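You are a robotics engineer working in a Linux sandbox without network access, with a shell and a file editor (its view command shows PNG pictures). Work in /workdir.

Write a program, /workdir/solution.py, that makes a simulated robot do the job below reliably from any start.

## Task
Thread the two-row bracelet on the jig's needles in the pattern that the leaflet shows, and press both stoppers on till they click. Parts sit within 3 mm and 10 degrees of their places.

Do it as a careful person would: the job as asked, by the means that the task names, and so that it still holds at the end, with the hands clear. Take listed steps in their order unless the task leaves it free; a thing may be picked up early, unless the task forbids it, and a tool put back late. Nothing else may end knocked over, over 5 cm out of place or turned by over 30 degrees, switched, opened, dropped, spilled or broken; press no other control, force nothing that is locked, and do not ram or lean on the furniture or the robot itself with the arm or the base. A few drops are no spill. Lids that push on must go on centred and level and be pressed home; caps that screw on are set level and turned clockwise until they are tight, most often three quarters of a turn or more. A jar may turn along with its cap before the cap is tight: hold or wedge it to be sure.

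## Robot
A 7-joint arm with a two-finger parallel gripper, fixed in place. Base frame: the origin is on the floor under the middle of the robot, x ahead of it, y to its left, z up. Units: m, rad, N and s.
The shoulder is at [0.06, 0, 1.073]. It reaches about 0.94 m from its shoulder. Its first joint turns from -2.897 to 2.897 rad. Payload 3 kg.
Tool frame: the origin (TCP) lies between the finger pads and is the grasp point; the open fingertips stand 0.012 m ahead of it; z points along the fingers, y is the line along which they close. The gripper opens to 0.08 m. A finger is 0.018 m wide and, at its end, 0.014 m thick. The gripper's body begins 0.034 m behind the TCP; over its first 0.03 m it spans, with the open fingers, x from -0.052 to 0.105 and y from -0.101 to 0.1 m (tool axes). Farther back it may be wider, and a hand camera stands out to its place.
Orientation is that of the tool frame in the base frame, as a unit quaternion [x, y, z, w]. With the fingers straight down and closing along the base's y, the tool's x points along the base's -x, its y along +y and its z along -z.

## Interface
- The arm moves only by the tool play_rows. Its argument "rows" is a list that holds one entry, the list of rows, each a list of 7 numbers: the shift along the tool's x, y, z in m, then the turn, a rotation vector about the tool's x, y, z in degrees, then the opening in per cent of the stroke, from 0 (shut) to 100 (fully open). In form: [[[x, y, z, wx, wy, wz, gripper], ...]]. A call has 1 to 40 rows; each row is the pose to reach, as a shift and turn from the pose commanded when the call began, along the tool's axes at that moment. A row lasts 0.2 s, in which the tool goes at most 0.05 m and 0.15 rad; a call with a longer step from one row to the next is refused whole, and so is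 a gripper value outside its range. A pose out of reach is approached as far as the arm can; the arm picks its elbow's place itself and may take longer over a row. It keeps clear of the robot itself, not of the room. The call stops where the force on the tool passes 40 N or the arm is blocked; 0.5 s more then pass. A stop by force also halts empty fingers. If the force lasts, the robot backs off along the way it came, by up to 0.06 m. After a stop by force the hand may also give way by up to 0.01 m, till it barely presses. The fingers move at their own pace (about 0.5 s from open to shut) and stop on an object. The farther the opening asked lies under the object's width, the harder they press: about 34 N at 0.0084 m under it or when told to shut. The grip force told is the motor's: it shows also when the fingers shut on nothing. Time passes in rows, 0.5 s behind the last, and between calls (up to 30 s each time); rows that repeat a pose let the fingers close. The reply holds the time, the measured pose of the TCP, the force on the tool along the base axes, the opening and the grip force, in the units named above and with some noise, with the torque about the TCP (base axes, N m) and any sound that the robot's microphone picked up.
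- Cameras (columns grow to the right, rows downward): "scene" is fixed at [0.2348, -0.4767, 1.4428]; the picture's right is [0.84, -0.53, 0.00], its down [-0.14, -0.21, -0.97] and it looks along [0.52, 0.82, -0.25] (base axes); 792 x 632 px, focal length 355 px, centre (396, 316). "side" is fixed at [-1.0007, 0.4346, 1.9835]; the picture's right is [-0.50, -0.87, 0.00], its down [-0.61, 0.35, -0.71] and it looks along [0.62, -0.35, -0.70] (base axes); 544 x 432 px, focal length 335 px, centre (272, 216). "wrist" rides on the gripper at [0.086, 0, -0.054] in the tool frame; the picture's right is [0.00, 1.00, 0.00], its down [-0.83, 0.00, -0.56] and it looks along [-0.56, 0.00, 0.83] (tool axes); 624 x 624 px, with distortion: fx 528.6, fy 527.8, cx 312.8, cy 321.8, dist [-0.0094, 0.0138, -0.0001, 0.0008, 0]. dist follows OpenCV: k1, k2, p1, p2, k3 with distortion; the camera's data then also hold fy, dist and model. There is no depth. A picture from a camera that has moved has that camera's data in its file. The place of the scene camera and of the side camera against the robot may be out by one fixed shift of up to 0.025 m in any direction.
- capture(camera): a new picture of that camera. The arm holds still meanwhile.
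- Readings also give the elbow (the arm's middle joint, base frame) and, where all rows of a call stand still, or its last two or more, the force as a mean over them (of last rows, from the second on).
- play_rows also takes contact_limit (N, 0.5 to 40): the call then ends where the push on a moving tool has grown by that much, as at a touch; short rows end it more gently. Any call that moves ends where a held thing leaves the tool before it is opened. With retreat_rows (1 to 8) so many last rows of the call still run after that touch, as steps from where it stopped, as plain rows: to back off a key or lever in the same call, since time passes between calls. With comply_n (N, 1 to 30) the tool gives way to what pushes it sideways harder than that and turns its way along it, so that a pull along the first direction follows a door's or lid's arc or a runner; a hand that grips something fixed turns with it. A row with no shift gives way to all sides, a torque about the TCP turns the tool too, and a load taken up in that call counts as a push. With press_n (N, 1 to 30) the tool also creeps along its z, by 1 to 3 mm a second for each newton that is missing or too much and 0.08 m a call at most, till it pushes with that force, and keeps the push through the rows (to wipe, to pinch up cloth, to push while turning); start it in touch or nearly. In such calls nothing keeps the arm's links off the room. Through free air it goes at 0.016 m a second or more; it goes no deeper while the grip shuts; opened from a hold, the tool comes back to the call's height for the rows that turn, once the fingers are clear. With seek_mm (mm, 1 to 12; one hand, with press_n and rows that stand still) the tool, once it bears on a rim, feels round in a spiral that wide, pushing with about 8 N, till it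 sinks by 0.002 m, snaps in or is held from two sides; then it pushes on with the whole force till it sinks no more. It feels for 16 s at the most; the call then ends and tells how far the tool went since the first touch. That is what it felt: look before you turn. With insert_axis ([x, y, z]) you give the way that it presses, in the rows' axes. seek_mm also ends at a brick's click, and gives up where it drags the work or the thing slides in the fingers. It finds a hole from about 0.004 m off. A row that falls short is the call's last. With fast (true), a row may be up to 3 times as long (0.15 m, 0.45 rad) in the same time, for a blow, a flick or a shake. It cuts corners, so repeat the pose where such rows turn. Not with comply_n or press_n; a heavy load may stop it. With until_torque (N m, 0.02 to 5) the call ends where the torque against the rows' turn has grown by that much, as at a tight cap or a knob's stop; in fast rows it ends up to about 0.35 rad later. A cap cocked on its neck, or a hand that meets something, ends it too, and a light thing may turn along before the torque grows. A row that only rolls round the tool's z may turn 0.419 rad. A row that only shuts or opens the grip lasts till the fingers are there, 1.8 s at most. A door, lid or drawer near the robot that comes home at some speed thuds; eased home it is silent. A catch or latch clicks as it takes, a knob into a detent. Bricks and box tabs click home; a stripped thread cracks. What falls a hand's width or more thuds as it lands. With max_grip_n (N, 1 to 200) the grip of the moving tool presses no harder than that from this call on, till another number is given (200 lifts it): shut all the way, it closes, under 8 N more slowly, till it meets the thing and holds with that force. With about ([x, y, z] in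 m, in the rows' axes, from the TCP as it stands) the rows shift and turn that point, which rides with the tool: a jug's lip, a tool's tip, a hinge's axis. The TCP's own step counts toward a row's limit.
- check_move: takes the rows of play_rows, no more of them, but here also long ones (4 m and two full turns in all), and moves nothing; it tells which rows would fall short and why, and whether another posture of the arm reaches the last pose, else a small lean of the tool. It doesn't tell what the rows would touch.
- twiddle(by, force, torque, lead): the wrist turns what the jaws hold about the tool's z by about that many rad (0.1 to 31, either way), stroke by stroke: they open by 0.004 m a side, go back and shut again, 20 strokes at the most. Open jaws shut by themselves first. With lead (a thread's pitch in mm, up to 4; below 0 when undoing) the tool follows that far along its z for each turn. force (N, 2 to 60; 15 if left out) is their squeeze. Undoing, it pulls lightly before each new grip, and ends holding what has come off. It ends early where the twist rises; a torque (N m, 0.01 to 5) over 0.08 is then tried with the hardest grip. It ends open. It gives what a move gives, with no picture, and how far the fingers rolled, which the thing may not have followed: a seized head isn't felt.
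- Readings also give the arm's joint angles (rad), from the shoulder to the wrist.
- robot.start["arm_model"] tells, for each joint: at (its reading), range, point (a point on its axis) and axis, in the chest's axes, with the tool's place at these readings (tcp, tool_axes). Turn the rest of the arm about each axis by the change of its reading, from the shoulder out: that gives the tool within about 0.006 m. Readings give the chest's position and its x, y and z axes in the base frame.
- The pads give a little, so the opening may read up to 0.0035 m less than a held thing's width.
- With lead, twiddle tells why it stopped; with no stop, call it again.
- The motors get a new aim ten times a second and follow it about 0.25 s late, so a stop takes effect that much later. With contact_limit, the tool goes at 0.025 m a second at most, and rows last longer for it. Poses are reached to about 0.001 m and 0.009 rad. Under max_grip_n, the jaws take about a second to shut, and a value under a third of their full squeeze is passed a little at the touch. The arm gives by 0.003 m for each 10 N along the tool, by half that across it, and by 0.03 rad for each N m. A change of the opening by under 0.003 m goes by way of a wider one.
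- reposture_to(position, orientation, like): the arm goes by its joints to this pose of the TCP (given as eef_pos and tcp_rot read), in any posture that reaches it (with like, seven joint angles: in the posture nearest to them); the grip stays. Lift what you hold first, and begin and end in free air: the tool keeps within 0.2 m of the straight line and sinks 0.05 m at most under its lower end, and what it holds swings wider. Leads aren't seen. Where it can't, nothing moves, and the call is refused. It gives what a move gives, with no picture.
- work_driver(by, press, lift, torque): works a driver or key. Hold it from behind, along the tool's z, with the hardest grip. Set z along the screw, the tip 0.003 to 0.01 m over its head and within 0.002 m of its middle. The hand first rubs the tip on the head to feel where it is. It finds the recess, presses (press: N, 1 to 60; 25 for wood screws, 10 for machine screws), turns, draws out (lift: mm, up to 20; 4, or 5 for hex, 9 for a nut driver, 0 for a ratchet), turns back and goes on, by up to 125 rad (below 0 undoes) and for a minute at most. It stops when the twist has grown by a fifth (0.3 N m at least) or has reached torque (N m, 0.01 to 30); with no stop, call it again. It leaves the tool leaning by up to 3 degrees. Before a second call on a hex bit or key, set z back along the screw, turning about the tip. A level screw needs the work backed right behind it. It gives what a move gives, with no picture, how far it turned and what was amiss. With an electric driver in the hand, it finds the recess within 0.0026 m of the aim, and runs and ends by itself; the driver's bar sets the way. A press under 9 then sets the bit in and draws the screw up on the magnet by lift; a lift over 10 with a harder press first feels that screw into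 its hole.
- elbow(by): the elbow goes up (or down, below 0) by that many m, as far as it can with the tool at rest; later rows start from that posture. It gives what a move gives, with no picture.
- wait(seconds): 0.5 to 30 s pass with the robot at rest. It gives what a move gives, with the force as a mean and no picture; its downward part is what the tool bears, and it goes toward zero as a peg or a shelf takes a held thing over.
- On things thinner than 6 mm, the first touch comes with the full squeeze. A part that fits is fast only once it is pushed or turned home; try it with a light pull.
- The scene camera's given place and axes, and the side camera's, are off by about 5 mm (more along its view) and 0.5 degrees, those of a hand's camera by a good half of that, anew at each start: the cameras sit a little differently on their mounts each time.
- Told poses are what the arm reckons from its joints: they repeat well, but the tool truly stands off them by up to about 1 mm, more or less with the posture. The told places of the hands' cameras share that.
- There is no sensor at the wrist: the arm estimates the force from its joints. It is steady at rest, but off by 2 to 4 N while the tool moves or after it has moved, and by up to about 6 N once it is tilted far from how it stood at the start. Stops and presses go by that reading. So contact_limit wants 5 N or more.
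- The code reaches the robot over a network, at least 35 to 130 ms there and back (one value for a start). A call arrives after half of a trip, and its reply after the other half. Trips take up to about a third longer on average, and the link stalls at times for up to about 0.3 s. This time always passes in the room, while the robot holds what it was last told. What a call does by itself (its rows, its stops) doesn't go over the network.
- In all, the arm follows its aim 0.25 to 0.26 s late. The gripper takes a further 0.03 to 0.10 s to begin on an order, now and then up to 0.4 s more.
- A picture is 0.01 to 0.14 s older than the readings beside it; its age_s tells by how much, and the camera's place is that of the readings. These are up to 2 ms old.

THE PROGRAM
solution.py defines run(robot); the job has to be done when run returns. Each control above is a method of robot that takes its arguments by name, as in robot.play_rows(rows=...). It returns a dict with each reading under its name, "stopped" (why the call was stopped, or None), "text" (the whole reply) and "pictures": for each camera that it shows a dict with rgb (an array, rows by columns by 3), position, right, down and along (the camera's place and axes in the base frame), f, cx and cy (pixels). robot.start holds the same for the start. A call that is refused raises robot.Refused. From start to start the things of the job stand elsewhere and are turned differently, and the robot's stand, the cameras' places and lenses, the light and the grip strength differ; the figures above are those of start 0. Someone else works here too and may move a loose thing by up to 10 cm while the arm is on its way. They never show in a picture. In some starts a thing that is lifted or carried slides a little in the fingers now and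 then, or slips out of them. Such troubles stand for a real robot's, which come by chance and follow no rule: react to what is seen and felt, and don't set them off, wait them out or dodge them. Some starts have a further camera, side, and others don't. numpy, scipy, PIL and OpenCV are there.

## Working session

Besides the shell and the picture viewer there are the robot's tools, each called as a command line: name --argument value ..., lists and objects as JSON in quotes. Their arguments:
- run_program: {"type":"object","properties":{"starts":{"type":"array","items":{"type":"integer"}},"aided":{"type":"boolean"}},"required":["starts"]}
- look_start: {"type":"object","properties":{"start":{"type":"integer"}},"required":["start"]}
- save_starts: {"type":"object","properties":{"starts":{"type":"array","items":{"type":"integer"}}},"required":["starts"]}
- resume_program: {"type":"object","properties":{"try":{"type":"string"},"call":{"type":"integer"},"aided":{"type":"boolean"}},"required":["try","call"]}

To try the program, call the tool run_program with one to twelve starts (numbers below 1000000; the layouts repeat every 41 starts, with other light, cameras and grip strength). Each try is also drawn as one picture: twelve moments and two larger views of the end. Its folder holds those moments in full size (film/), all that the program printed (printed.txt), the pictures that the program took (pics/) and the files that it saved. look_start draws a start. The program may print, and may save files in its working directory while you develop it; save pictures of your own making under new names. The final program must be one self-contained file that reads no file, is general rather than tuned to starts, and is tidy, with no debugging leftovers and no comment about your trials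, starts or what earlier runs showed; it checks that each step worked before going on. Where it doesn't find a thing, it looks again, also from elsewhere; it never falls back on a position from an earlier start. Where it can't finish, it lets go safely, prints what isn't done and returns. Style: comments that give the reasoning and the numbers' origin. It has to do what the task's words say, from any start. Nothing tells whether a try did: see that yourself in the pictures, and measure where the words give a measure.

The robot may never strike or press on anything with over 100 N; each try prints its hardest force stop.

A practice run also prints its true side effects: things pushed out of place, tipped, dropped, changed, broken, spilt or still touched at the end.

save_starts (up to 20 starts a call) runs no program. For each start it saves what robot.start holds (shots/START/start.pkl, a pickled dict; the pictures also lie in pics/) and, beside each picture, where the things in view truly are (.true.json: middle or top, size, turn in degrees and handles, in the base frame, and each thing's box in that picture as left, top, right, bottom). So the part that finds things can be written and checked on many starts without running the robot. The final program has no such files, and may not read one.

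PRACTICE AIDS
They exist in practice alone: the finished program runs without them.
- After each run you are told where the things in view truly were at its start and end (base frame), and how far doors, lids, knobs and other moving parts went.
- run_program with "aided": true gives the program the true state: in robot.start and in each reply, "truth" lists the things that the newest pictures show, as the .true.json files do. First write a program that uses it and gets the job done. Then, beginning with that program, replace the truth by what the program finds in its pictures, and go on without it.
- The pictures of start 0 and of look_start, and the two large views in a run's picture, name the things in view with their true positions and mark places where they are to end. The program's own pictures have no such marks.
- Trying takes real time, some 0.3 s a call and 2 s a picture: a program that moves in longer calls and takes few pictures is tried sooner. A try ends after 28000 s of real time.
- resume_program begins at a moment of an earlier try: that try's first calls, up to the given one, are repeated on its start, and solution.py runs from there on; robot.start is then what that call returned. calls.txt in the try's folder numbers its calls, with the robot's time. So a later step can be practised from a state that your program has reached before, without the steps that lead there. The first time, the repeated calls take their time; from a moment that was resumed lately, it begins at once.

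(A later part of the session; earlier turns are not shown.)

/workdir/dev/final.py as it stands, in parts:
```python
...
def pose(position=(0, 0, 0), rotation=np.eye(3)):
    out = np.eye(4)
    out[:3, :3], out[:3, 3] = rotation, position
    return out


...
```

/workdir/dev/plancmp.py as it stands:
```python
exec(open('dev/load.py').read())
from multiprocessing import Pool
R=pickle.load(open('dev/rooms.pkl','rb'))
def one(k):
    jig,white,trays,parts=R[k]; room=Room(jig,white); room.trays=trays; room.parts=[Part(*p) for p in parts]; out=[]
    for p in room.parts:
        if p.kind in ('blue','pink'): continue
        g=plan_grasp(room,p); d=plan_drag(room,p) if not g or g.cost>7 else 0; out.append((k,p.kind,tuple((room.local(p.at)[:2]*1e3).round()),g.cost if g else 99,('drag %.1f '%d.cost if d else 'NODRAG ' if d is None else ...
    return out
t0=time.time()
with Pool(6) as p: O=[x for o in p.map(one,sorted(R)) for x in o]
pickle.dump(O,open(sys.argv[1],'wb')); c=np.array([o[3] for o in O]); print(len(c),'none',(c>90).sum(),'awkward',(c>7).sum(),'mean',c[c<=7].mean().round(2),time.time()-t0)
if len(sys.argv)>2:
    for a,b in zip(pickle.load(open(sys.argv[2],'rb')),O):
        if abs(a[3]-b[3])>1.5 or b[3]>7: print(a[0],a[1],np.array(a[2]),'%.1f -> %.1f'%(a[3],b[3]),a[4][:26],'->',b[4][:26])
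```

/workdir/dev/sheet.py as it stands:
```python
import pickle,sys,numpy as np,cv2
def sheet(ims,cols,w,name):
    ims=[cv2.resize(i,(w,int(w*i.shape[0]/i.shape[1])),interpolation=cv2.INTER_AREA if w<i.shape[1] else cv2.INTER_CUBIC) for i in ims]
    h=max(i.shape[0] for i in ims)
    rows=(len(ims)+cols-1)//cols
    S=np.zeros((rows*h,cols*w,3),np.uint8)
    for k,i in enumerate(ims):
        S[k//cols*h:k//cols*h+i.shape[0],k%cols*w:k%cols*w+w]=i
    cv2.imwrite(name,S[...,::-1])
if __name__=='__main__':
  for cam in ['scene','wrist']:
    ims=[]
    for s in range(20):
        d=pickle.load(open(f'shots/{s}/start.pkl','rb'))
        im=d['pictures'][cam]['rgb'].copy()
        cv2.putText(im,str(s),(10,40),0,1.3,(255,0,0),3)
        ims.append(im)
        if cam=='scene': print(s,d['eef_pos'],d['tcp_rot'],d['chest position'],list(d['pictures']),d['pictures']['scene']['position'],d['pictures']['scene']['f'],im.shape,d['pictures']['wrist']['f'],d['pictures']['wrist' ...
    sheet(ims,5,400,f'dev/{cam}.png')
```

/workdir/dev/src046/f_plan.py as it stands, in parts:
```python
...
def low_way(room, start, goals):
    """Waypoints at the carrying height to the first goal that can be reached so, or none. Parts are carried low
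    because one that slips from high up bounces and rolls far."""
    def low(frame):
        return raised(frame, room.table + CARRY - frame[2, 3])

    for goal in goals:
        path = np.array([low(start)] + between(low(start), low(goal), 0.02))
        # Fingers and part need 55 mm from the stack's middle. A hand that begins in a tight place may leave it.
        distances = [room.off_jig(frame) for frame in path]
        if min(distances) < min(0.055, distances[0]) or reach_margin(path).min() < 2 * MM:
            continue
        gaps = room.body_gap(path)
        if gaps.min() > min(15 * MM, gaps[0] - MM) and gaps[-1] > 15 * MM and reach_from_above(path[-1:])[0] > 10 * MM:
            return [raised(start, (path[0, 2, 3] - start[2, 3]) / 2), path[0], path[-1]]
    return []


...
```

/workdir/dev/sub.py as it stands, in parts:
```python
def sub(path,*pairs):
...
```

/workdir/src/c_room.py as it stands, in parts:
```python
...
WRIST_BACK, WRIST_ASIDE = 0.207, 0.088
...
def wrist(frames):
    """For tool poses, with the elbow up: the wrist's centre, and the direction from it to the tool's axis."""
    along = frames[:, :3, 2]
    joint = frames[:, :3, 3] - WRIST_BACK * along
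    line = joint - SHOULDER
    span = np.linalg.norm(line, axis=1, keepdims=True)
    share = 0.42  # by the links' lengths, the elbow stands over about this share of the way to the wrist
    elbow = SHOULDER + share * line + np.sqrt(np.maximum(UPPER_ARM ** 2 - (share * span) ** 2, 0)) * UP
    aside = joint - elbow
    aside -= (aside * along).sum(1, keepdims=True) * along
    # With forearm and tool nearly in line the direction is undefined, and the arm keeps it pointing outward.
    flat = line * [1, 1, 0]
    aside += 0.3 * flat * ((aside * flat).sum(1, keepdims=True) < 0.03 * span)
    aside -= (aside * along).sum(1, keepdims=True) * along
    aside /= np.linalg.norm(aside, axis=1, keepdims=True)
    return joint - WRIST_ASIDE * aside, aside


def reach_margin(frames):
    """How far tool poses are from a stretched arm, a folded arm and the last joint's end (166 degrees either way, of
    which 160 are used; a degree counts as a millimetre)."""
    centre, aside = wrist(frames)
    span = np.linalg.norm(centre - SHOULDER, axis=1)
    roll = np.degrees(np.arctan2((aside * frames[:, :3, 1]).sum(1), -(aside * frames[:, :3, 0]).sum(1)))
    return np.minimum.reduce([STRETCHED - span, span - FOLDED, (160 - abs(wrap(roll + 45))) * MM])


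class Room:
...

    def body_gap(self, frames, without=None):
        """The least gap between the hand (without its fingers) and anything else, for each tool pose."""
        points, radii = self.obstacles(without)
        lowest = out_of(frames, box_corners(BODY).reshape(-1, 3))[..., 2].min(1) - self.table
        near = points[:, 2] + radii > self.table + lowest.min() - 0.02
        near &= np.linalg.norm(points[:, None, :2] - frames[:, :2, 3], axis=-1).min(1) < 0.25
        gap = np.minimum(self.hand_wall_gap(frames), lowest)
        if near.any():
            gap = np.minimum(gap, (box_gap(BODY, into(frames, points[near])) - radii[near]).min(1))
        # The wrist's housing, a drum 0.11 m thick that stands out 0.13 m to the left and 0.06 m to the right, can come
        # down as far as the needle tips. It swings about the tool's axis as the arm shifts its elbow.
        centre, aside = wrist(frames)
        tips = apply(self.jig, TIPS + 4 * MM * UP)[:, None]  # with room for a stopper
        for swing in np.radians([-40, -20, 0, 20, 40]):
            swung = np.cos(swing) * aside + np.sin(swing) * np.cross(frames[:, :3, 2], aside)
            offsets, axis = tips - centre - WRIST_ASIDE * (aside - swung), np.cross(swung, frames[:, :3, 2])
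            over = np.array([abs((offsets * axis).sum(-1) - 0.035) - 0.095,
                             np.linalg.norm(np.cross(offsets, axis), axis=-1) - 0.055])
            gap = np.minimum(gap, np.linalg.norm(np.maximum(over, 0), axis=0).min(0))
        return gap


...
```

```bash
cd /workdir && cat src/a_base.py src/b_see.py
```

```text
"""Threads the two-row bracelet that the leaflet shows on the jig's needles and presses both stoppers home.

All seeing is done with the wrist camera: the holes leave under a millimetre of play, and the fixed cameras are known
to 25 mm only. The program finds the jig, calibrates the camera on it, reads the leaflet and maps the parts. Then each
part is looked at from close by, gripped, measured in the fingers, slid on its needle and checked on the stack.

Lengths are in metres and angles in degrees unless noted. A pose is a 4 x 4 matrix, by default in the base frame.
The jig frame stands on the table under the middle of the plate, with x toward the leaflet and y toward the left row.
Sizes and colours of the jig, parts, trays and leaflet are measured from camera pictures of them.
"""
from functools import cached_property

import cv2
import numpy as np
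from scipy import ndimage
from scipy.optimize import least_squares
from scipy.spatial.transform import Rotation

MM = 1e-3
UP = np.array([0.0, 0.0, 1.0])

# From the robot's description.
SHOULDER = np.array([0.06, 0.0, 1.073])
STROKE = 80 * MM
TIP_HALF, TIP_AHEAD = 9 * MM, 12 * MM  # half a finger's width; how far its end stands ahead of the TCP

TABLE_GUESS = 0.74  # sets the scale of the first search only; the true height is then seen and felt
PLATE = np.array([80, 120, 14]) * MM
BLOCK = np.array([22, 48, 6]) * MM
# The plate's four screw heads, and the white dot that tells its left from its right.
MARKS = np.array([[-30, 50, 15.4], [-30, -50, 15.4], [30, 50, 15.4], [30, -50, 15.4], [-18, 34, 14.3]]) * MM
MARK_RADII = np.array([4, 4, 4, 4, 6]) * MM
PITCH = 20 * MM  # between the needles, and between a bar's holes
NEEDLE_TIP, STACK_FOOT, STACK_TOP = 171 * MM, 20 * MM, 161 * MM  # heights; the stoppers sit on STACK_TOP
TIPS = np.array([[0, -PITCH / 2, NEEDLE_TIP], [0, PITCH / 2, NEEDLE_TIP]])


# ---------------------------------------------------------------------------------------------------------------------
# Poses

def turn(axis, degrees):
    return Rotation.from_euler(axis, degrees, degrees=True).as_matrix()


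def pose(position=(0, 0, 0), rotation=np.eye(3)):
    out = np.eye(4)
    out[:3, :3], out[:3, 3] = rotation, position
    return out


def inverse(frame):
    return pose(-frame[:3, :3].T @ frame[:3, 3], frame[:3, :3].T)


def apply(frame, points):
    return np.asarray(points) @ frame[:3, :3].T + frame[:3, 3]


def shifted(frame, shift):
    return pose(frame[:3, 3] + shift, frame[:3, :3])


def raised(frame, height):
    return shifted(frame, height * UP)


def hand(yaw, pitch=0.0):
    """The tool's rotation with the fingers down. It leans only about the closing line, so both tips stay level."""
    return turn("z", yaw) @ turn("y", 180 + pitch)


def level_axes(tool):
    """Axes along the pads, along the closing line and up."""
    return np.c_[np.cross(tool[:3, 1], UP), tool[:3, 1], UP]


def heading(vector):
    return np.degrees(np.arctan2(vector[1], vector[0]))


def wrap(degrees, period=360):
    return (degrees + period / 2) % period - period / 2


def split_yaw(frame):
    """A tool pose's yaw and its remaining lean. The yaw is counted about the middle of the last joint's range, which
    lies 45 degrees from the arm's plane, so that a turn from one yaw to another never crosses that joint's end."""
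    quat = Rotation.from_matrix(frame[:3, :3] @ hand(0).T).as_quat()
    middle = heading(frame[:3, 3]) + 45
    yaw = middle + wrap(2 * np.degrees(np.arctan2(quat[2], quat[3])) - middle)
    return yaw, Rotation.from_matrix(hand(yaw).T @ frame[:3, :3]).as_rotvec()


def between(start, end, stride):
    """Poses along a straight line, at most `stride` and 0.125 rad apart (a row may turn 0.15 rad)."""
    (yaw0, lean0), (yaw1, lean1) = split_yaw(start), split_yaw(end)
    angle = np.hypot(np.radians(yaw1 - yaw0), np.linalg.norm(lean1 - lean0))
    count = int(max(1, np.ceil(np.linalg.norm(end[:3, 3] - start[:3, 3]) / stride), np.ceil(angle / 0.125)))
    return [pose(start[:3, 3] + t * (end[:3, 3] - start[:3, 3]),
                 hand(yaw0 + t * (yaw1 - yaw0)) @ Rotation.from_rotvec(lean0 + t * (lean1 - lean0)).as_matrix())
            for t in np.arange(1, count + 1) / count]


# ---------------------------------------------------------------------------------------------------------------------
# Pictures

def edge_field(rgb, blur, floor):
    """Per pixel, the edge direction as cosine and sine of twice its angle (so either side may be the brighter one),
    and the edge's strength. Gradients are taken relative to the local brightness, which cancels light and colour
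    cast; those under `floor` count as grain and fade out."""
    smooth, level = cv2.GaussianBlur(rgb, (0, 0), blur), 8 * (cv2.GaussianBlur(rgb, (0, 0), 6) + 12)
    du, dv = cv2.Sobel(smooth, -1, 1, 0) / level, cv2.Sobel(smooth, -1, 0, 1) / level
    uu, vv, uv = (du * du).sum(-1), (dv * dv).sum(-1), (du * dv).sum(-1)
    power = uu + vv + floor ** 2
    return np.dstack([(uu - vv) / power, 2 * uv / power, (power / floor ** 2) ** 0.25])


def colour_gaps(rgb, white, palette):
    """How far a colour is from each of a palette's, which are shares of the red, green and blue of `white`, a pale
    surface in the same light. Brightness counts little, since shadows change it and leave the hue. An over-exposed
    channel may truly be higher than it reads."""
    gaps = {}
    for kind, shares in palette.items():
        excess = np.log((rgb + 4) / (white + 4) / shares)
        excess[rgb > 245] = excess.max()
        gaps[kind] = np.linalg.norm([*np.diff(excess), 0.3 * excess.mean()])
    return gaps


def nearest(gaps, among=None):
    return min(among or gaps, key=gaps.get)


class View:
    """A picture with its camera model and a mask of the pixels that nothing known covers.
    `fix` is how the camera truly sits against its told pose."""

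    def __init__(self, picture, fix):
        self.rgb = np.asarray(picture["rgb"], np.float32)
        axes = np.array([picture["right"], picture["down"], picture["along"]], float).T
        self.told = pose(picture["position"], Rotation.from_matrix(axes).as_matrix())
        self.frame = self.told @ fix
        self.lens = np.array([[picture["f"], 0, picture["cx"]],
                              [0, picture.get("fy", picture["f"]), picture["cy"]], [0, 0, 1.0]])
        self.dist = np.array(picture.get("dist", np.zeros(5)), float)
        self.open = np.pad(np.ones(np.subtract(self.rgb.shape[:2], 4), np.float32), 2)

    @cached_property
    def edges(self):
        return edge_field(self.rgb, 1.1, 0.03)

    def cover(self, points, margin):
        """Masks the convex body with these corners, and `margin` pixels round it."""
        local = apply(inverse(self.frame), points)
        if (local[:, 2] > 0.01).any():
            hull = cv2.convexHull(self.pixels(local).astype(np.int32))
            cv2.fillConvexPoly(self.open, hull, 0)
            cv2.polylines(self.open, [hull], True, 0, 2 * margin + 1)

    def free(self, pixels):
        return self.sample(pixels.reshape(-1, *pixels.shape[-2:]), self.open).reshape(pixels.shape[:-1])

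    def pixels(self, local):
        """OpenCV's lens model, for points in the camera's frame. Points far outside the picture are clipped."""
        depth = np.maximum(local[..., 2], 1e-3)
        x, y = np.clip(local[..., 0] / depth, -1.5, 1.5), np.clip(local[..., 1] / depth, -1.5, 1.5)
        k1, k2, p1, p2, k3 = self.dist
        r2 = x * x + y * y
        gain = 1 + r2 * (k1 + r2 * (k2 + r2 * k3))
        u = x * gain + 2 * p1 * x * y + p2 * (r2 + 2 * x * x)
        v = y * gain + p1 * (r2 + 2 * y * y) + 2 * p2 * x * y
        return np.stack([u * self.lens[0, 0] + self.lens[0, 2], v * self.lens[1, 1] + self.lens[1, 2]], -1)

    def project(self, points):
        return self.pixels(apply(inverse(self.frame), points))

    def on_level(self, pixel, height):
        """Where a pixel's ray meets the level plane at this height."""
        flat = cv2.undistortPoints(np.asarray(pixel, float).reshape(1, 1, 2), self.lens, self.dist)
        ray, eye = self.frame[:3, :3] @ np.r_[flat.ravel(), 1], self.frame[:3, 3]
        return eye + ray * (height - eye[2]) / ray[2]

    def sample(self, pixels, image=None):
        image = self.rgb if image is None else image
        grid = np.asarray(pixels, np.float32)
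        return cv2.remap(image, grid[..., 0], grid[..., 1], cv2.INTER_LINEAR, borderMode=cv2.BORDER_REPLICATE)

    def flatten(self, frame, xs, ys):
        """The xy plane of `frame` without perspective (rows along xs), and which of its points are in the picture."""
        grid = np.stack([*np.meshgrid(xs, ys, indexing="ij"), np.zeros((len(xs), len(ys)))], -1)
        pixels = self.project(apply(frame, grid))
        return self.sample(pixels), ((pixels >= 0) & (pixels <= np.subtract(self.rgb.shape[1::-1], 1))).all(-1)


# ---------------------------------------------------------------------------------------------------------------------
# The jig

def jig_template(yaw, step):
    """The jig from above: pale mat, brown plate, grey block and bright marks."""
    ticks = np.arange(-78 * MM, 78.1 * MM, step / 2)
    grid = np.stack([*np.meshgrid(ticks, ticks, indexing="ij")], -1) @ turn("z", yaw)[:2, :2]
    image = np.full(grid.shape[:2] + (3,), (185, 175, 150), np.float32)
    image[(abs(grid) < PLATE[:2] / 2).all(-1)] = (85, 55, 42)
    image[(abs(grid) < BLOCK[:2] / 2).all(-1)] = (95, 98, 105)
    for mark, radius in zip(MARKS, MARK_RADII):
        image[np.linalg.norm(grid - mark[:2], axis=-1) < radius] = (190, 188, 180)
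    return cv2.GaussianBlur(image, (0, 0), 1.5)[::2, ::2]


def tones(rgb):
    """Brightness and redness as logarithms, so that the light only adds a constant, which correlation ignores."""
    log = np.log(rgb + 8)
    return np.dstack([log.mean(-1), 3 * (log[..., 0] - log[..., 1])]).astype(np.float32)


def mark_pixels(view, jig):
    """The pixel of each mark's middle, sought within 6 mm of where `jig` puts it; NaN where it does not show."""
    found = np.full((len(MARKS), 2), np.nan)
    step = 0.25 * MM
    ticks = np.arange(-11 * MM, 11.1 * MM, step)
    distance = np.hypot(*np.meshgrid(ticks, ticks))
    for index, (mark, radius) in enumerate(zip(MARKS, MARK_RADII)):
        patch, seen = view.flatten(jig @ pose(mark), ticks, ticks)
        blue = patch[..., 2]  # the brown plate is darkest in blue
        ground = np.percentile(blue, 30)
        disc, ring = distance < radius, (distance >= radius) & (distance < radius + 2 * MM)
        kernel = (disc / disc.sum() - ring / ring.sum()).astype(np.float32)
        score = cv2.filter2D(np.minimum(blue / ground, 2.2), -1, kernel, borderType=cv2.BORDER_REPLICATE)
        score[distance > 6 * MM] = 0
        row, column = np.unravel_index(score.argmax(), score.shape)
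        near = np.hypot(*np.meshgrid(ticks - ticks[column], ticks - ticks[row])) < radius + 1.5 * MM
        if score.max() < 0.5 or not seen[near].all():
            continue
        # The hull of the bright pixels closes a screw's slot; its area has to be about that of the mark.
        level = (ground + np.percentile(blue[near], 80)) / 2
        moments = cv2.moments(cv2.convexHull(cv2.findNonZero(((blue > level) & near).astype(np.uint8))))
        if 0.6 < moments["m00"] * step ** 2 / (np.pi * radius ** 2) < 1.5:
            centre = ticks[0] + np.array([moments["m01"], moments["m10"]]) / moments["m00"] * step
            found[index] = view.project(apply(jig, mark + [*centre, 0]))
    return found


def fit_jig(sightings, jig, with_camera):
    """Fits the level jig to the pixels of its marks, and of the needle tips where these follow them.
    `with_camera`, the jig keeps its height, and two errors of the robot are fitted instead: the camera's seat, and a
    lean of the hand that its joints do not tell. Returns the jig, the camera's fix and the marks' error in pixels."""
    # How uncertain the jig's place and yaw, the seat (by the robot's description) and the lean (1 mm in 0.2 m) are.
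    spread = np.array([0.1, 0.1, 0, 0.1] + [4 * MM] * 3 + [0.008] * 3 + [0.005] * 2 if with_camera
                      else [0.1] * 4 + [0] * 8)

    def unpack(x):
        x = x * spread
        seat, lean = Rotation.from_rotvec([x[7:10], [*x[10:], 0]]).as_matrix()
        return jig @ pose(x[:3], turn("z", np.degrees(x[3]))), pose(x[4:7], seat), lean

    def misses(x):
        frame, fix, lean = unpack(x)
        out = []
        for view, pixels in sightings:
            camera = pose(view.tool[:3, 3] - lean @ view.tool[:3, 3], lean) @ view.told @ fix
            out.append(view.pixels(apply(inverse(camera) @ frame, np.r_[MARKS, TIPS][:len(pixels)])) - pixels)
        return np.array(out)

    # A sighting is good to 0.4 px; the soft loss keeps a wrong one from pulling hard.
    fit = least_squares(lambda x: np.append(np.nan_to_num(misses(x)), 0.4 * x), 0 * spread, loss="soft_l1", f_scale=0.7)
    return *unpack(fit.x)[:2], np.sqrt(np.mean(np.nan_to_num(misses(fit.x)[:, :len(MARKS)]) ** 2))


def spot_jig(view):
    """The jig's pose if it is in this view. The template proposes places, and the marks have to confirm one."""
    step = 2 * MM
    middle = view.on_level([312, 260], TABLE_GUESS)  # the middle of what the fingers leave of the picture
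    ticks = np.arange(-0.4, 0.4, step)
    flat, seen = view.flatten(pose([*middle[:2], TABLE_GUESS + PLATE[2]]), ticks, ticks)
    image = tones(cv2.GaussianBlur(flat, (0, 0), 0.7))
    half = 39  # of the template's width, in steps
    whole = cv2.erode(seen.astype(np.uint8), np.ones((61, 61), np.uint8))[half:-half, half:-half]
    yaws = np.arange(0, 360, 5)
    scores = np.array([cv2.matchTemplate(image, tones(jig_template(yaw, step)), cv2.TM_CCOEFF_NORMED) * whole
                       for yaw in yaws])
    top = scores.max(0)
    peaks = np.argwhere((top == ndimage.maximum_filter(top, 25)) & (top > 0.55))
    for row, column in sorted(peaks, key=lambda peak: -top[tuple(peak)])[:4]:
        place = [middle[0] + ticks[row + half], middle[1] + ticks[column + half], TABLE_GUESS]
        for yaw in yaws[scores[:, row, column].argmax()] + np.array([0, 180]):  # only the dot tells these apart
            jig = pose(place, turn("z", yaw))
            marks = mark_pixels(view, jig)
            if np.isfinite(marks[4, 0]) and np.isfinite(marks[:, 0]).sum() >= 4:
                jig, _, miss = fit_jig([(view, marks)], jig, False)
                if miss < 1.5:
                    return jig
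    return None


# ---------------------------------------------------------------------------------------------------------------------
# Parts and their outlines. A part's z runs along its hole, a bar's x along its length.

def lathe(profile):
    """Points of a round body, from (radius, height) pairs in mm."""
    angles = np.arange(32) * np.pi / 16
    return np.array([[r * np.cos(a), r * np.sin(a), z] for r, z in profile for a in angles]) * MM


def corners(size):
    return np.array([[x, y, z] for x in (-0.5, 0.5) for y in (-0.5, 0.5) for z in (-0.5, 0.5)]) * size


BARS = ("spacer", "end")
BEADS = ("cream", "orange", "teal", "blue", "pink")
BEAD_SIZE = np.array([17, 17, 14.85]) * MM  # the height is what a bead adds to the stack
BEAD_HULL = lathe([(4.85 + 3.6 * np.cos(a), side * (4.4 + 3.3 * np.sin(a)))
                   for a in np.linspace(0, np.pi / 2, 6) for side in (-1, 1)])
BEAD_RIM = (2.2 * MM, 6.85 * MM)  # radius and height of the hole's visible rim
SIZE = {"spacer": np.array([39, 12, 8]) * MM, "end": np.array([39, 14, 10]) * MM,
        "stopper": np.array([14, 14, 14]) * MM}
BEVEL = np.array([0.25, 0.15, 0.5]) * MM  # a bar's rounded edges make it look this much smaller
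HULL = {"spacer": corners(SIZE["spacer"] - BEVEL), "end": corners(SIZE["end"] - BEVEL),
        "stopper": lathe([(6.2, -7), (7, -6), (7, 5), (5.6, 7)]),  # a stopper's hole is at its lower end only
        "tip": lathe([(1.5, -8), (1.5, -4.6), (0.45, 0), (0.25, 0.35)])}  # the top of a needle
RIM = {"spacer": (2.35 * MM, 3.8 * MM), "end": (2.35 * MM, 4.8 * MM), "stopper": (2.8 * MM, 6.8 * MM)}
# Colours against the table mat. Blue and pink beads and the plate are listed so that they are not taken for parts.
COLOURS = {"end": (0.93, 0.98, 1.09), "spacer": (1.08, 0.87, 0.37), "stopper": (0.235, 0.25, 0.29),
           "cream": (1.21, 1.19, 1.09), "orange": (1.17, 0.55, 0.27), "teal": (0.24, 0.72, 0.81),
           "blue": (0.25, 0.39, 1.06), "pink": (1.19, 0.65, 0.96), "plate": (0.43, 0.35, 0.33)}
OUTLINE = 64  # points round a part's silhouette
DOUBT = 0.015  # a pull toward the expected pose, just strong enough to decide where the edges say nothing


class Part:
    """A part and its pose. `support` and `bore` tell how well silhouette and holes matched the picture's edges
    (1 is perfect), `distance` from how far it was seen, `failures` how often it has been tried for."""

    def __init__(self, kind, frame):
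        self.kind, self.frame = kind, frame
        self.size, self.hull = SIZE.get(kind, BEAD_SIZE), HULL.get(kind, BEAD_HULL)
        self.holes = [-PITCH / 2, PITCH / 2] if kind in BARS else [] if kind == "tip" else [0.0]
        self.rim = RIM.get(kind, BEAD_RIM)
        self.support, self.bore, self.distance, self.failures = 0.0, 0.0, np.inf, 0

    def copy(self):
        return Part(self.kind, self.frame.copy())

    @property
    def at(self):
        return self.frame[:3, 3]

    @property
    def upright(self):
        """Beads and bars may have either face up, a stopper only its closed end."""
        return (self.frame[2, 2] if self.kind == "stopper" else abs(self.frame[2, 2])) > 0.999

    @property
    def trusted(self):
        """Whether it may go straight on a needle. Other parts are first set down in the open and looked at anew."""
        return self.upright and self.failures <= 3

    @property
    def height(self):
        return self.size[2] if abs(self.frame[2, 2]) > 0.999 else np.ptp(self.hull @ self.frame[2, :3])

    def outline(self, view):
        """Points along the silhouette and then the visible hole rims, in the part's frame, and for each point a
        second one a little farther along, which gives the edge's direction."""
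        pixels = view.project(apply(self.frame, self.hull)).astype(np.float32)
        order = cv2.convexHull(pixels, returnPoints=False).ravel()
        ring = np.append(order, order[0])
        run = np.r_[0, np.cumsum(np.linalg.norm(np.diff(pixels[ring], axis=0), axis=1) + 1e-6)]
        places = (np.arange(OUTLINE) + 0.5) / OUTLINE * run[-1]
        points = np.stack([np.interp(places, run, c) for c in self.hull[ring].T], -1)
        ahead = np.stack([np.interp((places + run[-1] / 400) % run[-1], run, c) for c in self.hull[ring].T], -1)
        eye = apply(inverse(self.frame), view.frame[:3, 3])
        facing = -eye[2] if self.kind == "stopper" else abs(eye[2])
        angles, radius, level = np.arange(16) * np.pi / 8, self.rim[0], np.full(16, np.sign(eye[2]) * self.rim[1])
        for x in self.holes if facing > 0.3 * np.linalg.norm(eye) else []:  # a rim seen flatter is just a line
            rims = [np.c_[x + radius * np.cos(a), radius * np.sin(a), level] for a in (angles, angles + 0.05)]
            points, ahead = np.r_[points, rims[0]], np.r_[ahead, rims[1]]
        return points, ahead


def agreement(view, outline, frames):
    """For each pose and outline point: how well the picture's edge runs along it (-1 to 1), and how strong it is."""
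    camera = inverse(view.frame) @ frames
    here, ahead = (view.pixels(points @ camera[:, :3, :3].transpose(0, 2, 1) + camera[:, None, :3, 3])
                   for points in outline)
    du, dv = np.moveaxis(ahead - here, -1, 0)
    field = view.sample(here, view.edges)
    along = (field[..., 0] * (dv * dv - du * du) - field[..., 1] * 2 * du * dv) / (du * du + dv * dv + 1e-12)
    return along * view.free(here), field[..., 2]


def settle(view, part, spread, axes, tries=400, doubt=0.0):
    """Moves the part till its outline lies on the picture's edges. `spread` is how uncertain its three shifts and
    three turns (rad) about `axes` are; zero holds one fixed. Poses are drawn at random and the draw narrows on the
    best twelve, which gets past the false edges of shadows and highlights."""
    dice = np.random.default_rng(0)
    spread = np.asarray(spread, float)
    start, used = part.frame, spread > 0
    mean, root = np.zeros(used.sum()), np.eye(used.sum())
    weights = np.linspace(1, 0.1, 12) ** 2
    for count in (tries, tries // 2, 100, 100, 100, 100):
        draws = mean + dice.standard_normal((count, len(mean))) @ root.T
        six = np.zeros((count, 6))
        six[:, used] = draws * spread[used]
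        frames = np.tile(start, (count, 1, 1))
        frames[:, :3, 3] += six[:, :3] @ axes.T
        frames[:, :3, :3] = Rotation.from_rotvec(six[:, 3:] @ axes.T).as_matrix() @ start[:3, :3]
        along, strength = agreement(view, part.outline(view), frames)
        best = np.argsort(doubt * (draws ** 2).sum(1) - (along * strength).mean(1))[:len(weights)]
        mean = np.average(draws[best], 0, weights)
        scatter = np.atleast_2d(np.cov(draws[best].T, aweights=weights))
        root = np.linalg.cholesky(1.3 * scatter + 1e-6 * np.eye(len(mean)))  # widened, or it would narrow too soon
        part.frame = frames[best[0]]
    seen = view.free(view.project(apply(part.frame, part.outline(view)[0])))
    along = agreement(view, part.outline(view), part.frame[None])[0][0]
    part.support = along[:OUTLINE].sum() / max(seen[:OUTLINE].sum(), 24)  # a mostly hidden part cannot score high
    part.bore = along[OUTLINE:].mean() if len(along) > OUTLINE else 0.0
    return part


def tip_pixels(view, jig):
    """The pixel of each needle's tip; NaN where it does not show."""
    spread = [1.2 * MM, 1.2 * MM, 0, 0, 0, 0]  # across the view
    tips = [settle(view, Part("tip", jig @ pose(tip)), spread, view.frame[:3, :3], doubt=DOUBT) for tip in TIPS]
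    return [view.project(tip.at) if tip.support > 0.35 else [np.nan, np.nan] for tip in tips]


def shade(view, part, white):
    """The gaps from all known colours to the part's, which is taken between its middle (the hole) and its edge."""
    rim = view.project(apply(part.frame, part.outline(view)[0][:OUTLINE]))
    middle = rim.mean(0)
    inner = np.stack([middle + (rim - middle) * share for share in (0.5, 0.62, 0.74)])
    colours = view.sample(inner)[view.free(inner) > 0]
    return colour_gaps(np.median(colours, 0) if len(colours) else np.ones(3), white, COLOURS)


def candidates(view, jig):
    """Places where the table shows a ring or a rectangle of a part's size: (is a bar, x, y, yaw, score) in the jig
    frame. The table is flattened at 1 mm a pixel, at about the height of the parts' widest outline."""
    middle = apply(inverse(jig), view.on_level([312, 280], jig[2, 3]))
    xs, ys = np.arange(-0.215, 0.26, MM), middle[1] + np.arange(-0.26, 0.26, MM)
    flat, _ = view.flatten(jig @ pose([0, 0, 9 * MM]), xs, ys)
    field = cv2.GaussianBlur(edge_field(flat, 1.0, 0.04)[..., :2], (0, 0), 1.0)

    def response(points, normals):
        total = 0
        for channel, weights in enumerate((np.cos(2 * normals), np.sin(2 * normals))):
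            kernel = np.zeros((49, 49), np.float32)
            np.add.at(kernel, tuple(np.round(points[:, ::-1] + 24).astype(int).T), weights / len(points))
            total = total + cv2.filter2D(field[..., channel], -1, kernel)
        return total

    # Stopper, bead and bar, each a little over its size, as a slanting view adds some of the side.
    angles = np.arange(60) * np.pi / 30
    rounds = [response(radius * np.c_[np.cos(angles), np.sin(angles)], angles) for radius in (7.5, 9.5)]
    flanks = [[u, v] for u in range(-18, 19) for v in (-7, 7)]
    ends = [[u, v] for u in (-20, 20) for v in np.arange(-5, 5.1, 0.5)]
    facing = np.r_[np.full(len(flanks), np.pi / 2), np.zeros(len(ends))]
    slants = np.arange(0, 180, 10)
    bars = [response(np.array(flanks + ends) @ turn("z", a)[:2, :2].T, facing + np.radians(a)) for a in slants]
    found = []
    for maps, is_bar in ((np.array(rounds), False), (np.array(bars), True)):
        top = maps.max(0)
        for row, column in zip(*np.nonzero((top == ndimage.maximum_filter(top, 13)) & (top > 0.45))):
            yaw = 90 - slants[maps[:, row, column].argmax()] if is_bar else 0
            found.append((is_bar, xs[row], ys[column], yaw, top[row, column]))
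    return found
```

```bash
cd /workdir && cat dev/mk.sh dev/final.sh dev/sum.sh; cat dev/load.py | head -40; sh dev/mk.sh; python dev/plancmp.py /tmp/s40.pkl
```

```text
cd /workdir; cat src/a_base.py dev/devhead.py src/[b-z]_*.py dev/devtail.py > solution.py; python -m py_compile solution.py
cd /workdir; cat src/[a-z]_*.py | grep -v '# DEV$' > ${1:-solution.py}; python -m py_compile ${1:-solution.py}
cd /workdir
for d in "$@"; do echo "== $d  $(grep -c '^shut' $d/trace.txt) picks"; awk '
/^FETCH/{f=$0; shown=0}
function hdr(){ if(!shown){print substr(f,1,150); shown=1} }
/^above/{ab=$0}
/^  look/{lk=$2}
/^SLID/{hdr(); print "   SLID #" lk, ab}
/^(MISS|NOT|NOCLICK|seen False|SET|SHIFT|BLOCK|RELE|RESU|RECL|REPL|REFU|CORN|LEANT|ELBOWX)/{hdr(); print "   #" lk, $0}
/^  play/ && (!/None$/ || / row [0-9]+ \(/) && !/changed by as much/{hdr(); print "   #" lk, substr($0,1,220)}
/^placed/ && ($4<0.5 || $5>0.38 || $3>2 || $3<-2){hdr(); print "   #" lk, $0}
' $d/trace.txt; done
import glob,sys,pickle,json,time,re
sys.path.insert(0,'dev')
from sheet import sheet
def trace(*a): pass
for f in sorted(glob.glob('src/*.py')): exec(compile(open(f).read(),f,'exec'))
np.set_printoptions(precision=2,suppress=True,linewidth=180)
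def truth(s):
    T={}
    for c in ['scene','wrist','side']:
        for t in json.load(open(f'shots/{s}/pics/000_{c}.true.json'))['things']: T[tuple(t['centre'])]=t
    return list(T.values())
def draw(im,view,part,k=1,col=(255,0,255)):
    for p in view.project(apply(part.frame,part.outline(view)[0])): cv2.circle(im,(int((p[0]+.5)*k*16-8),int((p[1]+.5)*k*16-8)),12,col,-1,cv2.LINE_AA,4)
def crop(view,part,r=40,size=200,text='',col=(255,0,255)):
    k=size/(2*r);c=np.round(view.project(part.at)).astype(int)
    im=cv2.getRectSubPix(view.rgb.astype(np.uint8),(2*r,2*r),(c[0]-0.5,c[1]-0.5));im=cv2.resize(im,(size,size),interpolation=cv2.INTER_CUBIC)
    for p in view.project(apply(part.frame,part.outline(view)[0])):
        q=(p-(c-r)+.5)*k-.5; cv2.circle(im,(int(q[0]*16),int(q[1]*16)),10,col,-1,cv2.LINE_AA,4)
    for i,t in enumerate(text.split('\n')): cv2.putText(im,t,(2,12+13*i),0,0.42,(255,255,0),1)
    return im
def log(run):
    L=pickle.load(open(run+'/log.pkl','rb'))
    for t,r in L:
        p=r['pictures']['wrist']
        if p['rgb'].ndim<3: p['rgb']=cv2.imdecode(p['rgb'],1)
    return L
def getview(r,margin=3):
    v=View(r['pictures']['wrist'],r['fix']); v.tool=r['aim']
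    for b in box_corners(fingers(r['opening'])): v.cover(apply(v.tool,b),margin)
    return v
def getroom(L):
    room=Room(L[0][1]['jig'],L[0][1]['white']); room.trays=L[0][1]['trays']; return room
560 none 6 awkward 13 mean 0.89 147.51670932769775
```

```bash
cd /workdir && cp -r src dev/src048 && sed -i 's/for swing in np.radians(\[-40, -20, 0, 20, 40\]):/for swing in np.radians(np.arange(-100, 101, 25)):/' src/c_room.py && python dev/plancmp.py /tmp/s100.pkl /tmp/s40.pkl
```

```text
560 none 7 awkward 13 mean 1.13 159.60287857055664
0 end [  75. -185.] 7.6 -> 7.0 drag 2.1 yaw=80 pitch=0 sk -> drag 2.1 yaw=80 pitch=0 sk
0 spacer [-51. -94.] 1.9 -> 4.3 yaw=-47 pitch=0 skew=0 w=3 -> yaw=-47 pitch=-16 skew=0 w
0 cream [157. 315.] 99.0 -> 99.0 drag 6.0  -> drag 6.0 
1 cream [-87. -89.] 0.0 -> 1.7 yaw=-0 pitch=0 skew=0 w=17 -> yaw=-60 pitch=-16 skew=0 w
2 spacer [  57. -262.] 10.8 -> 10.8 drag 2.6 yaw=78 pitch=28 s -> drag 2.6 yaw=78 pitch=28 s
3 stopper [-93. -91.] 0.1 -> 2.2 yaw=-0 pitch=0 skew=0 w=14 -> yaw=-30 pitch=-16 skew=0 w
3 spacer [-56. -20.] 99.0 -> 99.0 drag 3.6  -> drag 5.8 
3 spacer [-146.  -29.] 0.2 -> 1.9 yaw=-42 pitch=0 skew=0 w=1 -> yaw=-42 pitch=8 skew=0 w=1
4 end [-62. -51.] 0.7 -> 3.8 yaw=-50 pitch=0 skew=0 w=1 -> yaw=-50 pitch=-16 skew=0 w
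4 end [-120.  -98.] 0.3 -> 2.0 yaw=54 pitch=0 skew=0 w=14 -> yaw=54 pitch=16 skew=0 w=1
5 cream [10. 72.] 8.9 -> 8.9 drag 3.2 yaw=-0 pitch=40 s -> drag 3.4 yaw=-0 pitch=40 s
5 teal [ 99. 401.] 7.4 -> 7.4 drag 5.6 yaw=130 pitch=32  -> drag 5.6 yaw=130 pitch=32 
6 end [-92. -86.] 0.4 -> 2.0 yaw=79 pitch=0 skew=0 w=14 -> yaw=79 pitch=16 skew=0 w=1
6 spacer [-123.  -37.] 0.4 -> 2.2 yaw=-64 pitch=0 skew=0 w=1 -> yaw=-64 pitch=-16 skew=0 w
7 spacer [-119.  -68.] 0.3 -> 2.7 yaw=-54 pitch=0 skew=0 w=1 -> yaw=-54 pitch=-16 skew=0 w
8 spacer [-75.  -8.] 2.4 -> 5.2 yaw=-92 pitch=0 skew=0 w=3 -> yaw=-92 pitch=-16 skew=0 w
10 spacer [-85. -86.] 0.3 -> 2.1 yaw=-51 pitch=0 skew=0 w=1 -> yaw=-51 pitch=-16 skew=0 w
11 teal [-90. 379.] 99.0 -> 99.0 drag 1.4  -> drag 1.4 
11 end [-102.  -73.] 0.4 -> 2.0 yaw=-82 pitch=0 skew=0 w=1 -> yaw=-82 pitch=-16 skew=0 w
12 spacer [-122. -103.] 0.5 -> 2.3 yaw=-85 pitch=0 skew=0 w=1 -> yaw=-85 pitch=-16 skew=0 w
12 spacer [-96.  44.] 0.7 -> 2.6 yaw=-123 pitch=0 skew=0 w= -> yaw=-123 pitch=-16 skew=0 
14 teal [-84. -90.] 0.0 -> 1.6 yaw=-0 pitch=0 skew=0 w=17 -> yaw=-30 pitch=-16 skew=0 w
15 end [-141. -109.] 0.1 -> 1.8 yaw=11 pitch=0 skew=0 w=14 -> yaw=11 pitch=16 skew=0 w=1
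16 orange [-90. 191.] 99.0 -> 99.0 drag 0.8  -> drag 0.8 
16 teal [-53.  66.] 0.8 -> 2.7 yaw=-135 pitch=0 skew=0 w= -> yaw=80 pitch=24 skew=0 w=1
17 stopper [-102.  -70.] 0.2 -> 2.2 yaw=-10 pitch=0 skew=0 w=1 -> yaw=-30 pitch=-16 skew=0 w
17 spacer [-81.  34.] 2.0 -> 4.4 yaw=-93 pitch=0 skew=0 w=3 -> yaw=7 pitch=24 skew=10 w=1
17 end [-139.  -98.] 0.1 -> 1.7 yaw=-11 pitch=0 skew=0 w=1 -> yaw=-11 pitch=-16 skew=0 w
18 stopper [-114.  -61.] 0.2 -> 2.2 yaw=-15 pitch=0 skew=0 w=1 -> yaw=-25 pitch=-16 skew=0 w
18 cream [-49. -74.] 0.2 -> 2.0 yaw=-30 pitch=0 skew=0 w=1 -> yaw=-55 pitch=-16 skew=0 w
19 spacer [  52. -367.] 99.0 -> 99.0 drag 3.5  -> drag 3.5 
19 end [-82. -19.] 2.0 -> 4.3 yaw=-92 pitch=0 skew=0 w=3 -> yaw=-92 pitch=-16 skew=0 w
20 end [-81.  26.] 0.8 -> 3.9 yaw=-125 pitch=0 skew=0 w= -> yaw=-105 pitch=-16 skew=20
21 spacer [-135.  -72.] 0.5 -> 2.2 yaw=35 pitch=0 skew=0 w=12 -> yaw=35 pitch=8 skew=0 w=12
22 spacer [-98. -59.] 0.4 -> 2.4 yaw=-72 pitch=0 skew=0 w=1 -> yaw=-72 pitch=-16 skew=0 w
22 spacer [-22. -74.] 10.2 -> 99.0 drag 4.9 yaw=-36 pitch=0 s -> drag 7.1 
22 teal [-15.  70.] 10.4 -> 10.4 drag 3.0 yaw=-170 pitch=-1 -> drag 3.6 yaw=-170 pitch=-1
22 spacer [-136. -144.] 1.7 -> 3.8 yaw=-45 pitch=0 skew=0 w=1 -> yaw=-65 pitch=-8 skew=-20 
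23 end [  95. -444.] 7.6 -> 7.6 drag 4.2 yaw=-150 pitch=-1 -> drag 4.2 yaw=-150 pitch=-1
25 end [-50. -61.] 2.7 -> 5.1 yaw=-54 pitch=-8 skew=0 w= -> yaw=-54 pitch=-16 skew=0 w
25 spacer [-100.  -35.] 1.9 -> 3.4 yaw=75 pitch=0 skew=0 w=39 -> yaw=75 pitch=8 skew=0 w=39
26 teal [ 63. 378.] 99.0 -> 99.0 drag 0.8  -> drag 0.8 
26 end [-114.  -45.] 1.9 -> 3.7 yaw=-83 pitch=0 skew=0 w=3 -> yaw=17 pitch=8 skew=10 w=1
```

```bash
cd /workdir && cat > /tmp/e.py <<'EOF'
exec(open('dev/sub.py').read())
sub('c_room.py',
 ('''    """For tool poses, with the elbow up: the wrist's centre, and the direction from it to the tool's axis."""''',
  '''    """For tool poses, with the elbow up: the wrist's centre, the direction from it to the tool's axis, and whether the
    wrist is nearly straight, where a small shift of the elbow changes that direction a lot."""'''),
 ('''    aside -= (aside * along).sum(1, keepdims=True) * along
    # With forearm''','''    aside -= (aside * along).sum(1, keepdims=True) * along
    straight = np.linalg.norm(aside, axis=1) < 0.3
    # With forearm'''),
 ('''    return joint - WRIST_ASIDE * aside, aside
''','''    return joint - WRIST_ASIDE * aside, aside, straight
'''),
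 ('''    centre, aside = wrist(frames)
    span''','''    centre, aside, _ = wrist(frames)
    span'''),
 ('''    def body_gap(self, frames, without=None):
        """The least gap between the hand (without its fingers) and anything else, for each tool pose."""''',
  '''    def body_gap(self, frames, without=None, turning=False):
        """The least gap between the hand (without its fingers) and anything else, for each tool pose."""'''),
 ('''        centre, aside = wrist(frames)
        tips''','''        centre, aside, straight = wrist(frames)
        sway = np.radians(np.where(straight | turning, 100, 40))[:, None]
        tips'''),
 ('''        for swing in np.radians(np.arange(-100, 101, 25)):
''','''        for swing in np.linspace(-sway, sway, 9):
'''))
sub('f_plan.py',('gaps = room.body_gap(path)','gaps = room.body_gap(path, turning=True)'))
EOF
python /tmp/e.py; grep -n "wrist(" src/*.py; cat dev/wrist2.py | head -40
```

```text
src/c_room.py:63:def wrist(frames):
src/c_room.py:86:    centre, aside, _ = wrist(frames)
src/c_room.py:165:        centre, aside, straight = wrist(frames)
exec(open('dev/wristall.py').read().split('def one')[0])
def bend(f):
    along=f[:3,2]; joint=f[:3,3]-WRIST_BACK*along; line=joint-SHOULDER; span=np.linalg.norm(line)
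    elbow=SHOULDER+0.42*line+np.sqrt(max(UPPER_ARM**2-(0.42*span)**2,0))*UP
    a=joint-elbow; a-=a@along*along
    return np.linalg.norm(a)*np.sign(a@(line*[1,1,0]))
def one(run):
    try: L=pickle.load(open(run+'/log.pkl','rb')); jig=L[0][1]['jig']
    except Exception: return []
    out=[]
    for i,(t,r) in enumerate(L):
        if t.endswith(('down','drag','above')):
            f=r['aim']; c,a=wrist(f[None]); P,A=chain(r['joint angles'])
            true=f[:3,3]-WRIST_BACK*f[:3,2]-P[5]; true-=true@f[:3,2]*f[:3,2]; true/=np.linalg.norm(true)
            out.append((bend(f),np.degrees(np.arctan2(np.cross(a[0],true)@f[:3,2],a[0]@true)),r['joint angles'][5]))
    return out
with Pool(6) as p: R=np.array([x for o in p.map(one,[r for r in sorted(glob.glob('runs/0*')) if int(r[5:8])>=30]) for x in o])
e=[-1,0,0.05,.1,.14,.18,.22,.26,.3,.35,.5]
for lo,hi in zip(e,e[1:]):
    a=R[(R[:,0]>=lo)&(R[:,0]<hi)]
    if len(a): print(lo,hi,len(a),np.percentile(abs(a[:,1]),[50,90,99,100]).round(),'j6',np.percentile(a[:,2],[0,50,100]))
L=log('runs/047_start61'); room=getroom(L)
print(bend(L[73][1]['aim']),bend(pose([0.5239, -0.0014, 0.7927],Rotation.from_quat([0.866, -0.452, 0.189, 0.097]).as_matrix())),bend(L[74][1]['aim']))
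```

```bash
cd /workdir && python dev/plancmp.py /tmp/sb.pkl /tmp/s40.pkl | cut -c1-130
```

```text
560 none 6 awkward 13 mean 1.08 126.59803104400635
0 end [  75. -185.] 7.6 -> 7.8 drag 2.1 yaw=80 pitch=0 sk -> drag 2.2 yaw=80 pitch=0 sk
0 cream [157. 315.] 99.0 -> 99.0 drag 6.0  -> drag 6.0 
2 spacer [  57. -262.] 10.8 -> 10.8 drag 2.6 yaw=78 pitch=28 s -> drag 2.6 yaw=78 pitch=28 s
3 spacer [-56. -20.] 99.0 -> 99.0 drag 3.6  -> drag 5.8 
3 spacer [-146.  -29.] 0.2 -> 1.9 yaw=-42 pitch=0 skew=0 w=1 -> yaw=-42 pitch=8 skew=0 w=1
4 end [-62. -51.] 0.7 -> 3.8 yaw=-50 pitch=0 skew=0 w=1 -> yaw=-50 pitch=-16 skew=0 w
4 end [-120.  -98.] 0.3 -> 2.0 yaw=54 pitch=0 skew=0 w=14 -> yaw=54 pitch=16 skew=0 w=1
5 cream [10. 72.] 8.9 -> 8.9 drag 3.2 yaw=-0 pitch=40 s -> drag 3.2 yaw=-0 pitch=40 s
5 teal [ 99. 401.] 7.4 -> 7.4 drag 5.6 yaw=130 pitch=32  -> drag 5.6 yaw=130 pitch=32 
6 end [-92. -86.] 0.4 -> 2.0 yaw=79 pitch=0 skew=0 w=14 -> yaw=79 pitch=16 skew=0 w=1
6 spacer [-123.  -37.] 0.4 -> 2.2 yaw=-64 pitch=0 skew=0 w=1 -> yaw=-64 pitch=-16 skew=0 w
7 spacer [-119.  -68.] 0.3 -> 2.2 yaw=-54 pitch=0 skew=0 w=1 -> yaw=-54 pitch=16 skew=0 w=
8 spacer [-75.  -8.] 2.4 -> 5.2 yaw=-92 pitch=0 skew=0 w=3 -> yaw=-92 pitch=-16 skew=0 w
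10 spacer [-85. -86.] 0.3 -> 2.1 yaw=-51 pitch=0 skew=0 w=1 -> yaw=-51 pitch=-16 skew=0 w
11 teal [-90. 379.] 99.0 -> 99.0 drag 1.4  -> drag 1.4 
12 spacer [-122. -103.] 0.5 -> 2.3 yaw=-85 pitch=0 skew=0 w=1 -> yaw=-85 pitch=-16 skew=0 w
12 spacer [-96.  44.] 0.7 -> 2.6 yaw=-123 pitch=0 skew=0 w= -> yaw=-123 pitch=-16 skew=0 
15 end [-141. -109.] 0.1 -> 1.8 yaw=11 pitch=0 skew=0 w=14 -> yaw=11 pitch=16 skew=0 w=1
16 orange [-90. 191.] 99.0 -> 99.0 drag 0.8  -> drag 0.8 
17 stopper [-102.  -70.] 0.2 -> 2.2 yaw=-10 pitch=0 skew=0 w=1 -> yaw=-30 pitch=-16 skew=0 w
17 spacer [-81.  34.] 2.0 -> 4.4 yaw=-93 pitch=0 skew=0 w=3 -> yaw=7 pitch=24 skew=10 w=1
17 end [-139.  -98.] 0.1 -> 1.7 yaw=-11 pitch=0 skew=0 w=1 -> yaw=-11 pitch=-16 skew=0 w
18 cream [-49. -74.] 0.2 -> 2.0 yaw=-30 pitch=0 skew=0 w=1 -> yaw=-55 pitch=-16 skew=0 w
19 spacer [  52. -367.] 99.0 -> 99.0 drag 3.5  -> drag 3.5 
19 end [-82. -19.] 2.0 -> 4.3 yaw=-92 pitch=0 skew=0 w=3 -> yaw=-92 pitch=-16 skew=0 w
20 end [-81.  26.] 0.8 -> 3.9 yaw=-125 pitch=0 skew=0 w= -> yaw=-105 pitch=-16 skew=20
21 spacer [-135.  -72.] 0.5 -> 2.2 yaw=35 pitch=0 skew=0 w=12 -> yaw=35 pitch=8 skew=0 w=12
22 spacer [-22. -74.] 10.2 -> 10.2 drag 4.9 yaw=-36 pitch=0 s -> drag 7.1 yaw=-36 pitch=0 s
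22 teal [-15.  70.] 10.4 -> 10.4 drag 3.0 yaw=-170 pitch=-1 -> drag 3.0 yaw=-170 pitch=-1
23 end [  95. -444.] 7.6 -> 7.6 drag 4.2 yaw=-150 pitch=-1 -> drag 4.2 yaw=-150 pitch=-1
25 spacer [-100.  -35.] 1.9 -> 3.4 yaw=75 pitch=0 skew=0 w=39 -> yaw=75 pitch=8 skew=0 w=39
26 teal [ 63. 378.] 99.0 -> 99.0 drag 0.8  -> drag 0.8 
```

```bash
cd /workdir && cat dev/wristall.py
```

```text
exec(open('dev/load.py').read())
from multiprocessing import Pool
st=pickle.load(open('shots/0/start.pkl','rb')); m=st['arm_model']
def chain(q):
    T=np.eye(4); out=[]; ax=[]
    for p,a,d in zip(m['point'],m['axis'],np.subtract(q,m['at'])):
        out.append(apply(T,p)+st['chest position']); ax.append(T[:3,:3]@a); R=Rotation.from_rotvec(np.multiply(a,d)).as_matrix(); T=T@pose(p-R@p,R)
    return np.array(out),np.array(ax)
def one(run):
    try: L=pickle.load(open(run+'/log.pkl','rb')); jig=L[0][1]['jig']
    except Exception: return [],None
    out=[]
    for i,(t,r) in enumerate(L):
        if t.endswith(('down','look','above','drag')):
            f=r['aim']; c,a=wrist(f[None]); P,A=chain(r['joint angles'])
            true=f[:3,3]-WRIST_BACK*f[:3,2]-P[5]; true-=true@f[:3,2]*f[:3,2]; true/=np.linalg.norm(true)
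            ang=np.degrees(np.arctan2(np.cross(a[0],true)@f[:3,2],a[0]@true))
            gaps=[]
            for cc,ax in ((P[5],A[5]),(c[0],np.cross(f[:3,2],a[0]))):
                g=1
                for tip in apply(jig,TIPS+[0,0,0.004]):
                    o=tip-cc; s=np.clip(o@ax,-.1,.1); g=min(g,np.linalg.norm(o-s*ax)-0.055)
                gaps.append(g*1e3)
            out.append((run[5:],i,t,np.degrees(np.arccos(min(1,-f[2,2]))),ang,*gaps,r['joint angles'][5]))
    return out,(run[5:],re.findall('hardest press.*',L[-1][1]['text']+' '.join(r['text'] for t,r in L[-3:])))
with Pool(6) as p: R=p.map(one,[r for r in sorted(glob.glob('runs/0*')) if int(r[5:8])>=30])
print([h for _,h in R if h and h[1]])
R=[x for o,_ in R for x in o]
for kind in ('down','look','above'):
    for lo,hi in ((0,4),(4,18),(18,50)):
        a=np.array([abs(x[4]) for x in R if x[2].endswith(kind) and lo<=x[3]<hi])
        if len(a): print(kind,lo,hi,len(a),np.percentile(a,[50,90,99,100]))
for x in sorted([x for x in R if x[3]>4],key=lambda x:x[5])[:14]: print('%s %d %s pitch %.0f ang %.0f true %.0f model %.0f j6 %.2f'%x)
P,A=chain([1.072, 0.616, -0.787, 2.578, 0.557, 0.007, -2.332]); jig=log('runs/047_start61')[0][1]['jig']
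o=apply(jig,TIPS[0])-P[5]; print(o@A[5],o@A[4],o@np.cross(A[4],A[5]),A[5],A[4])
```

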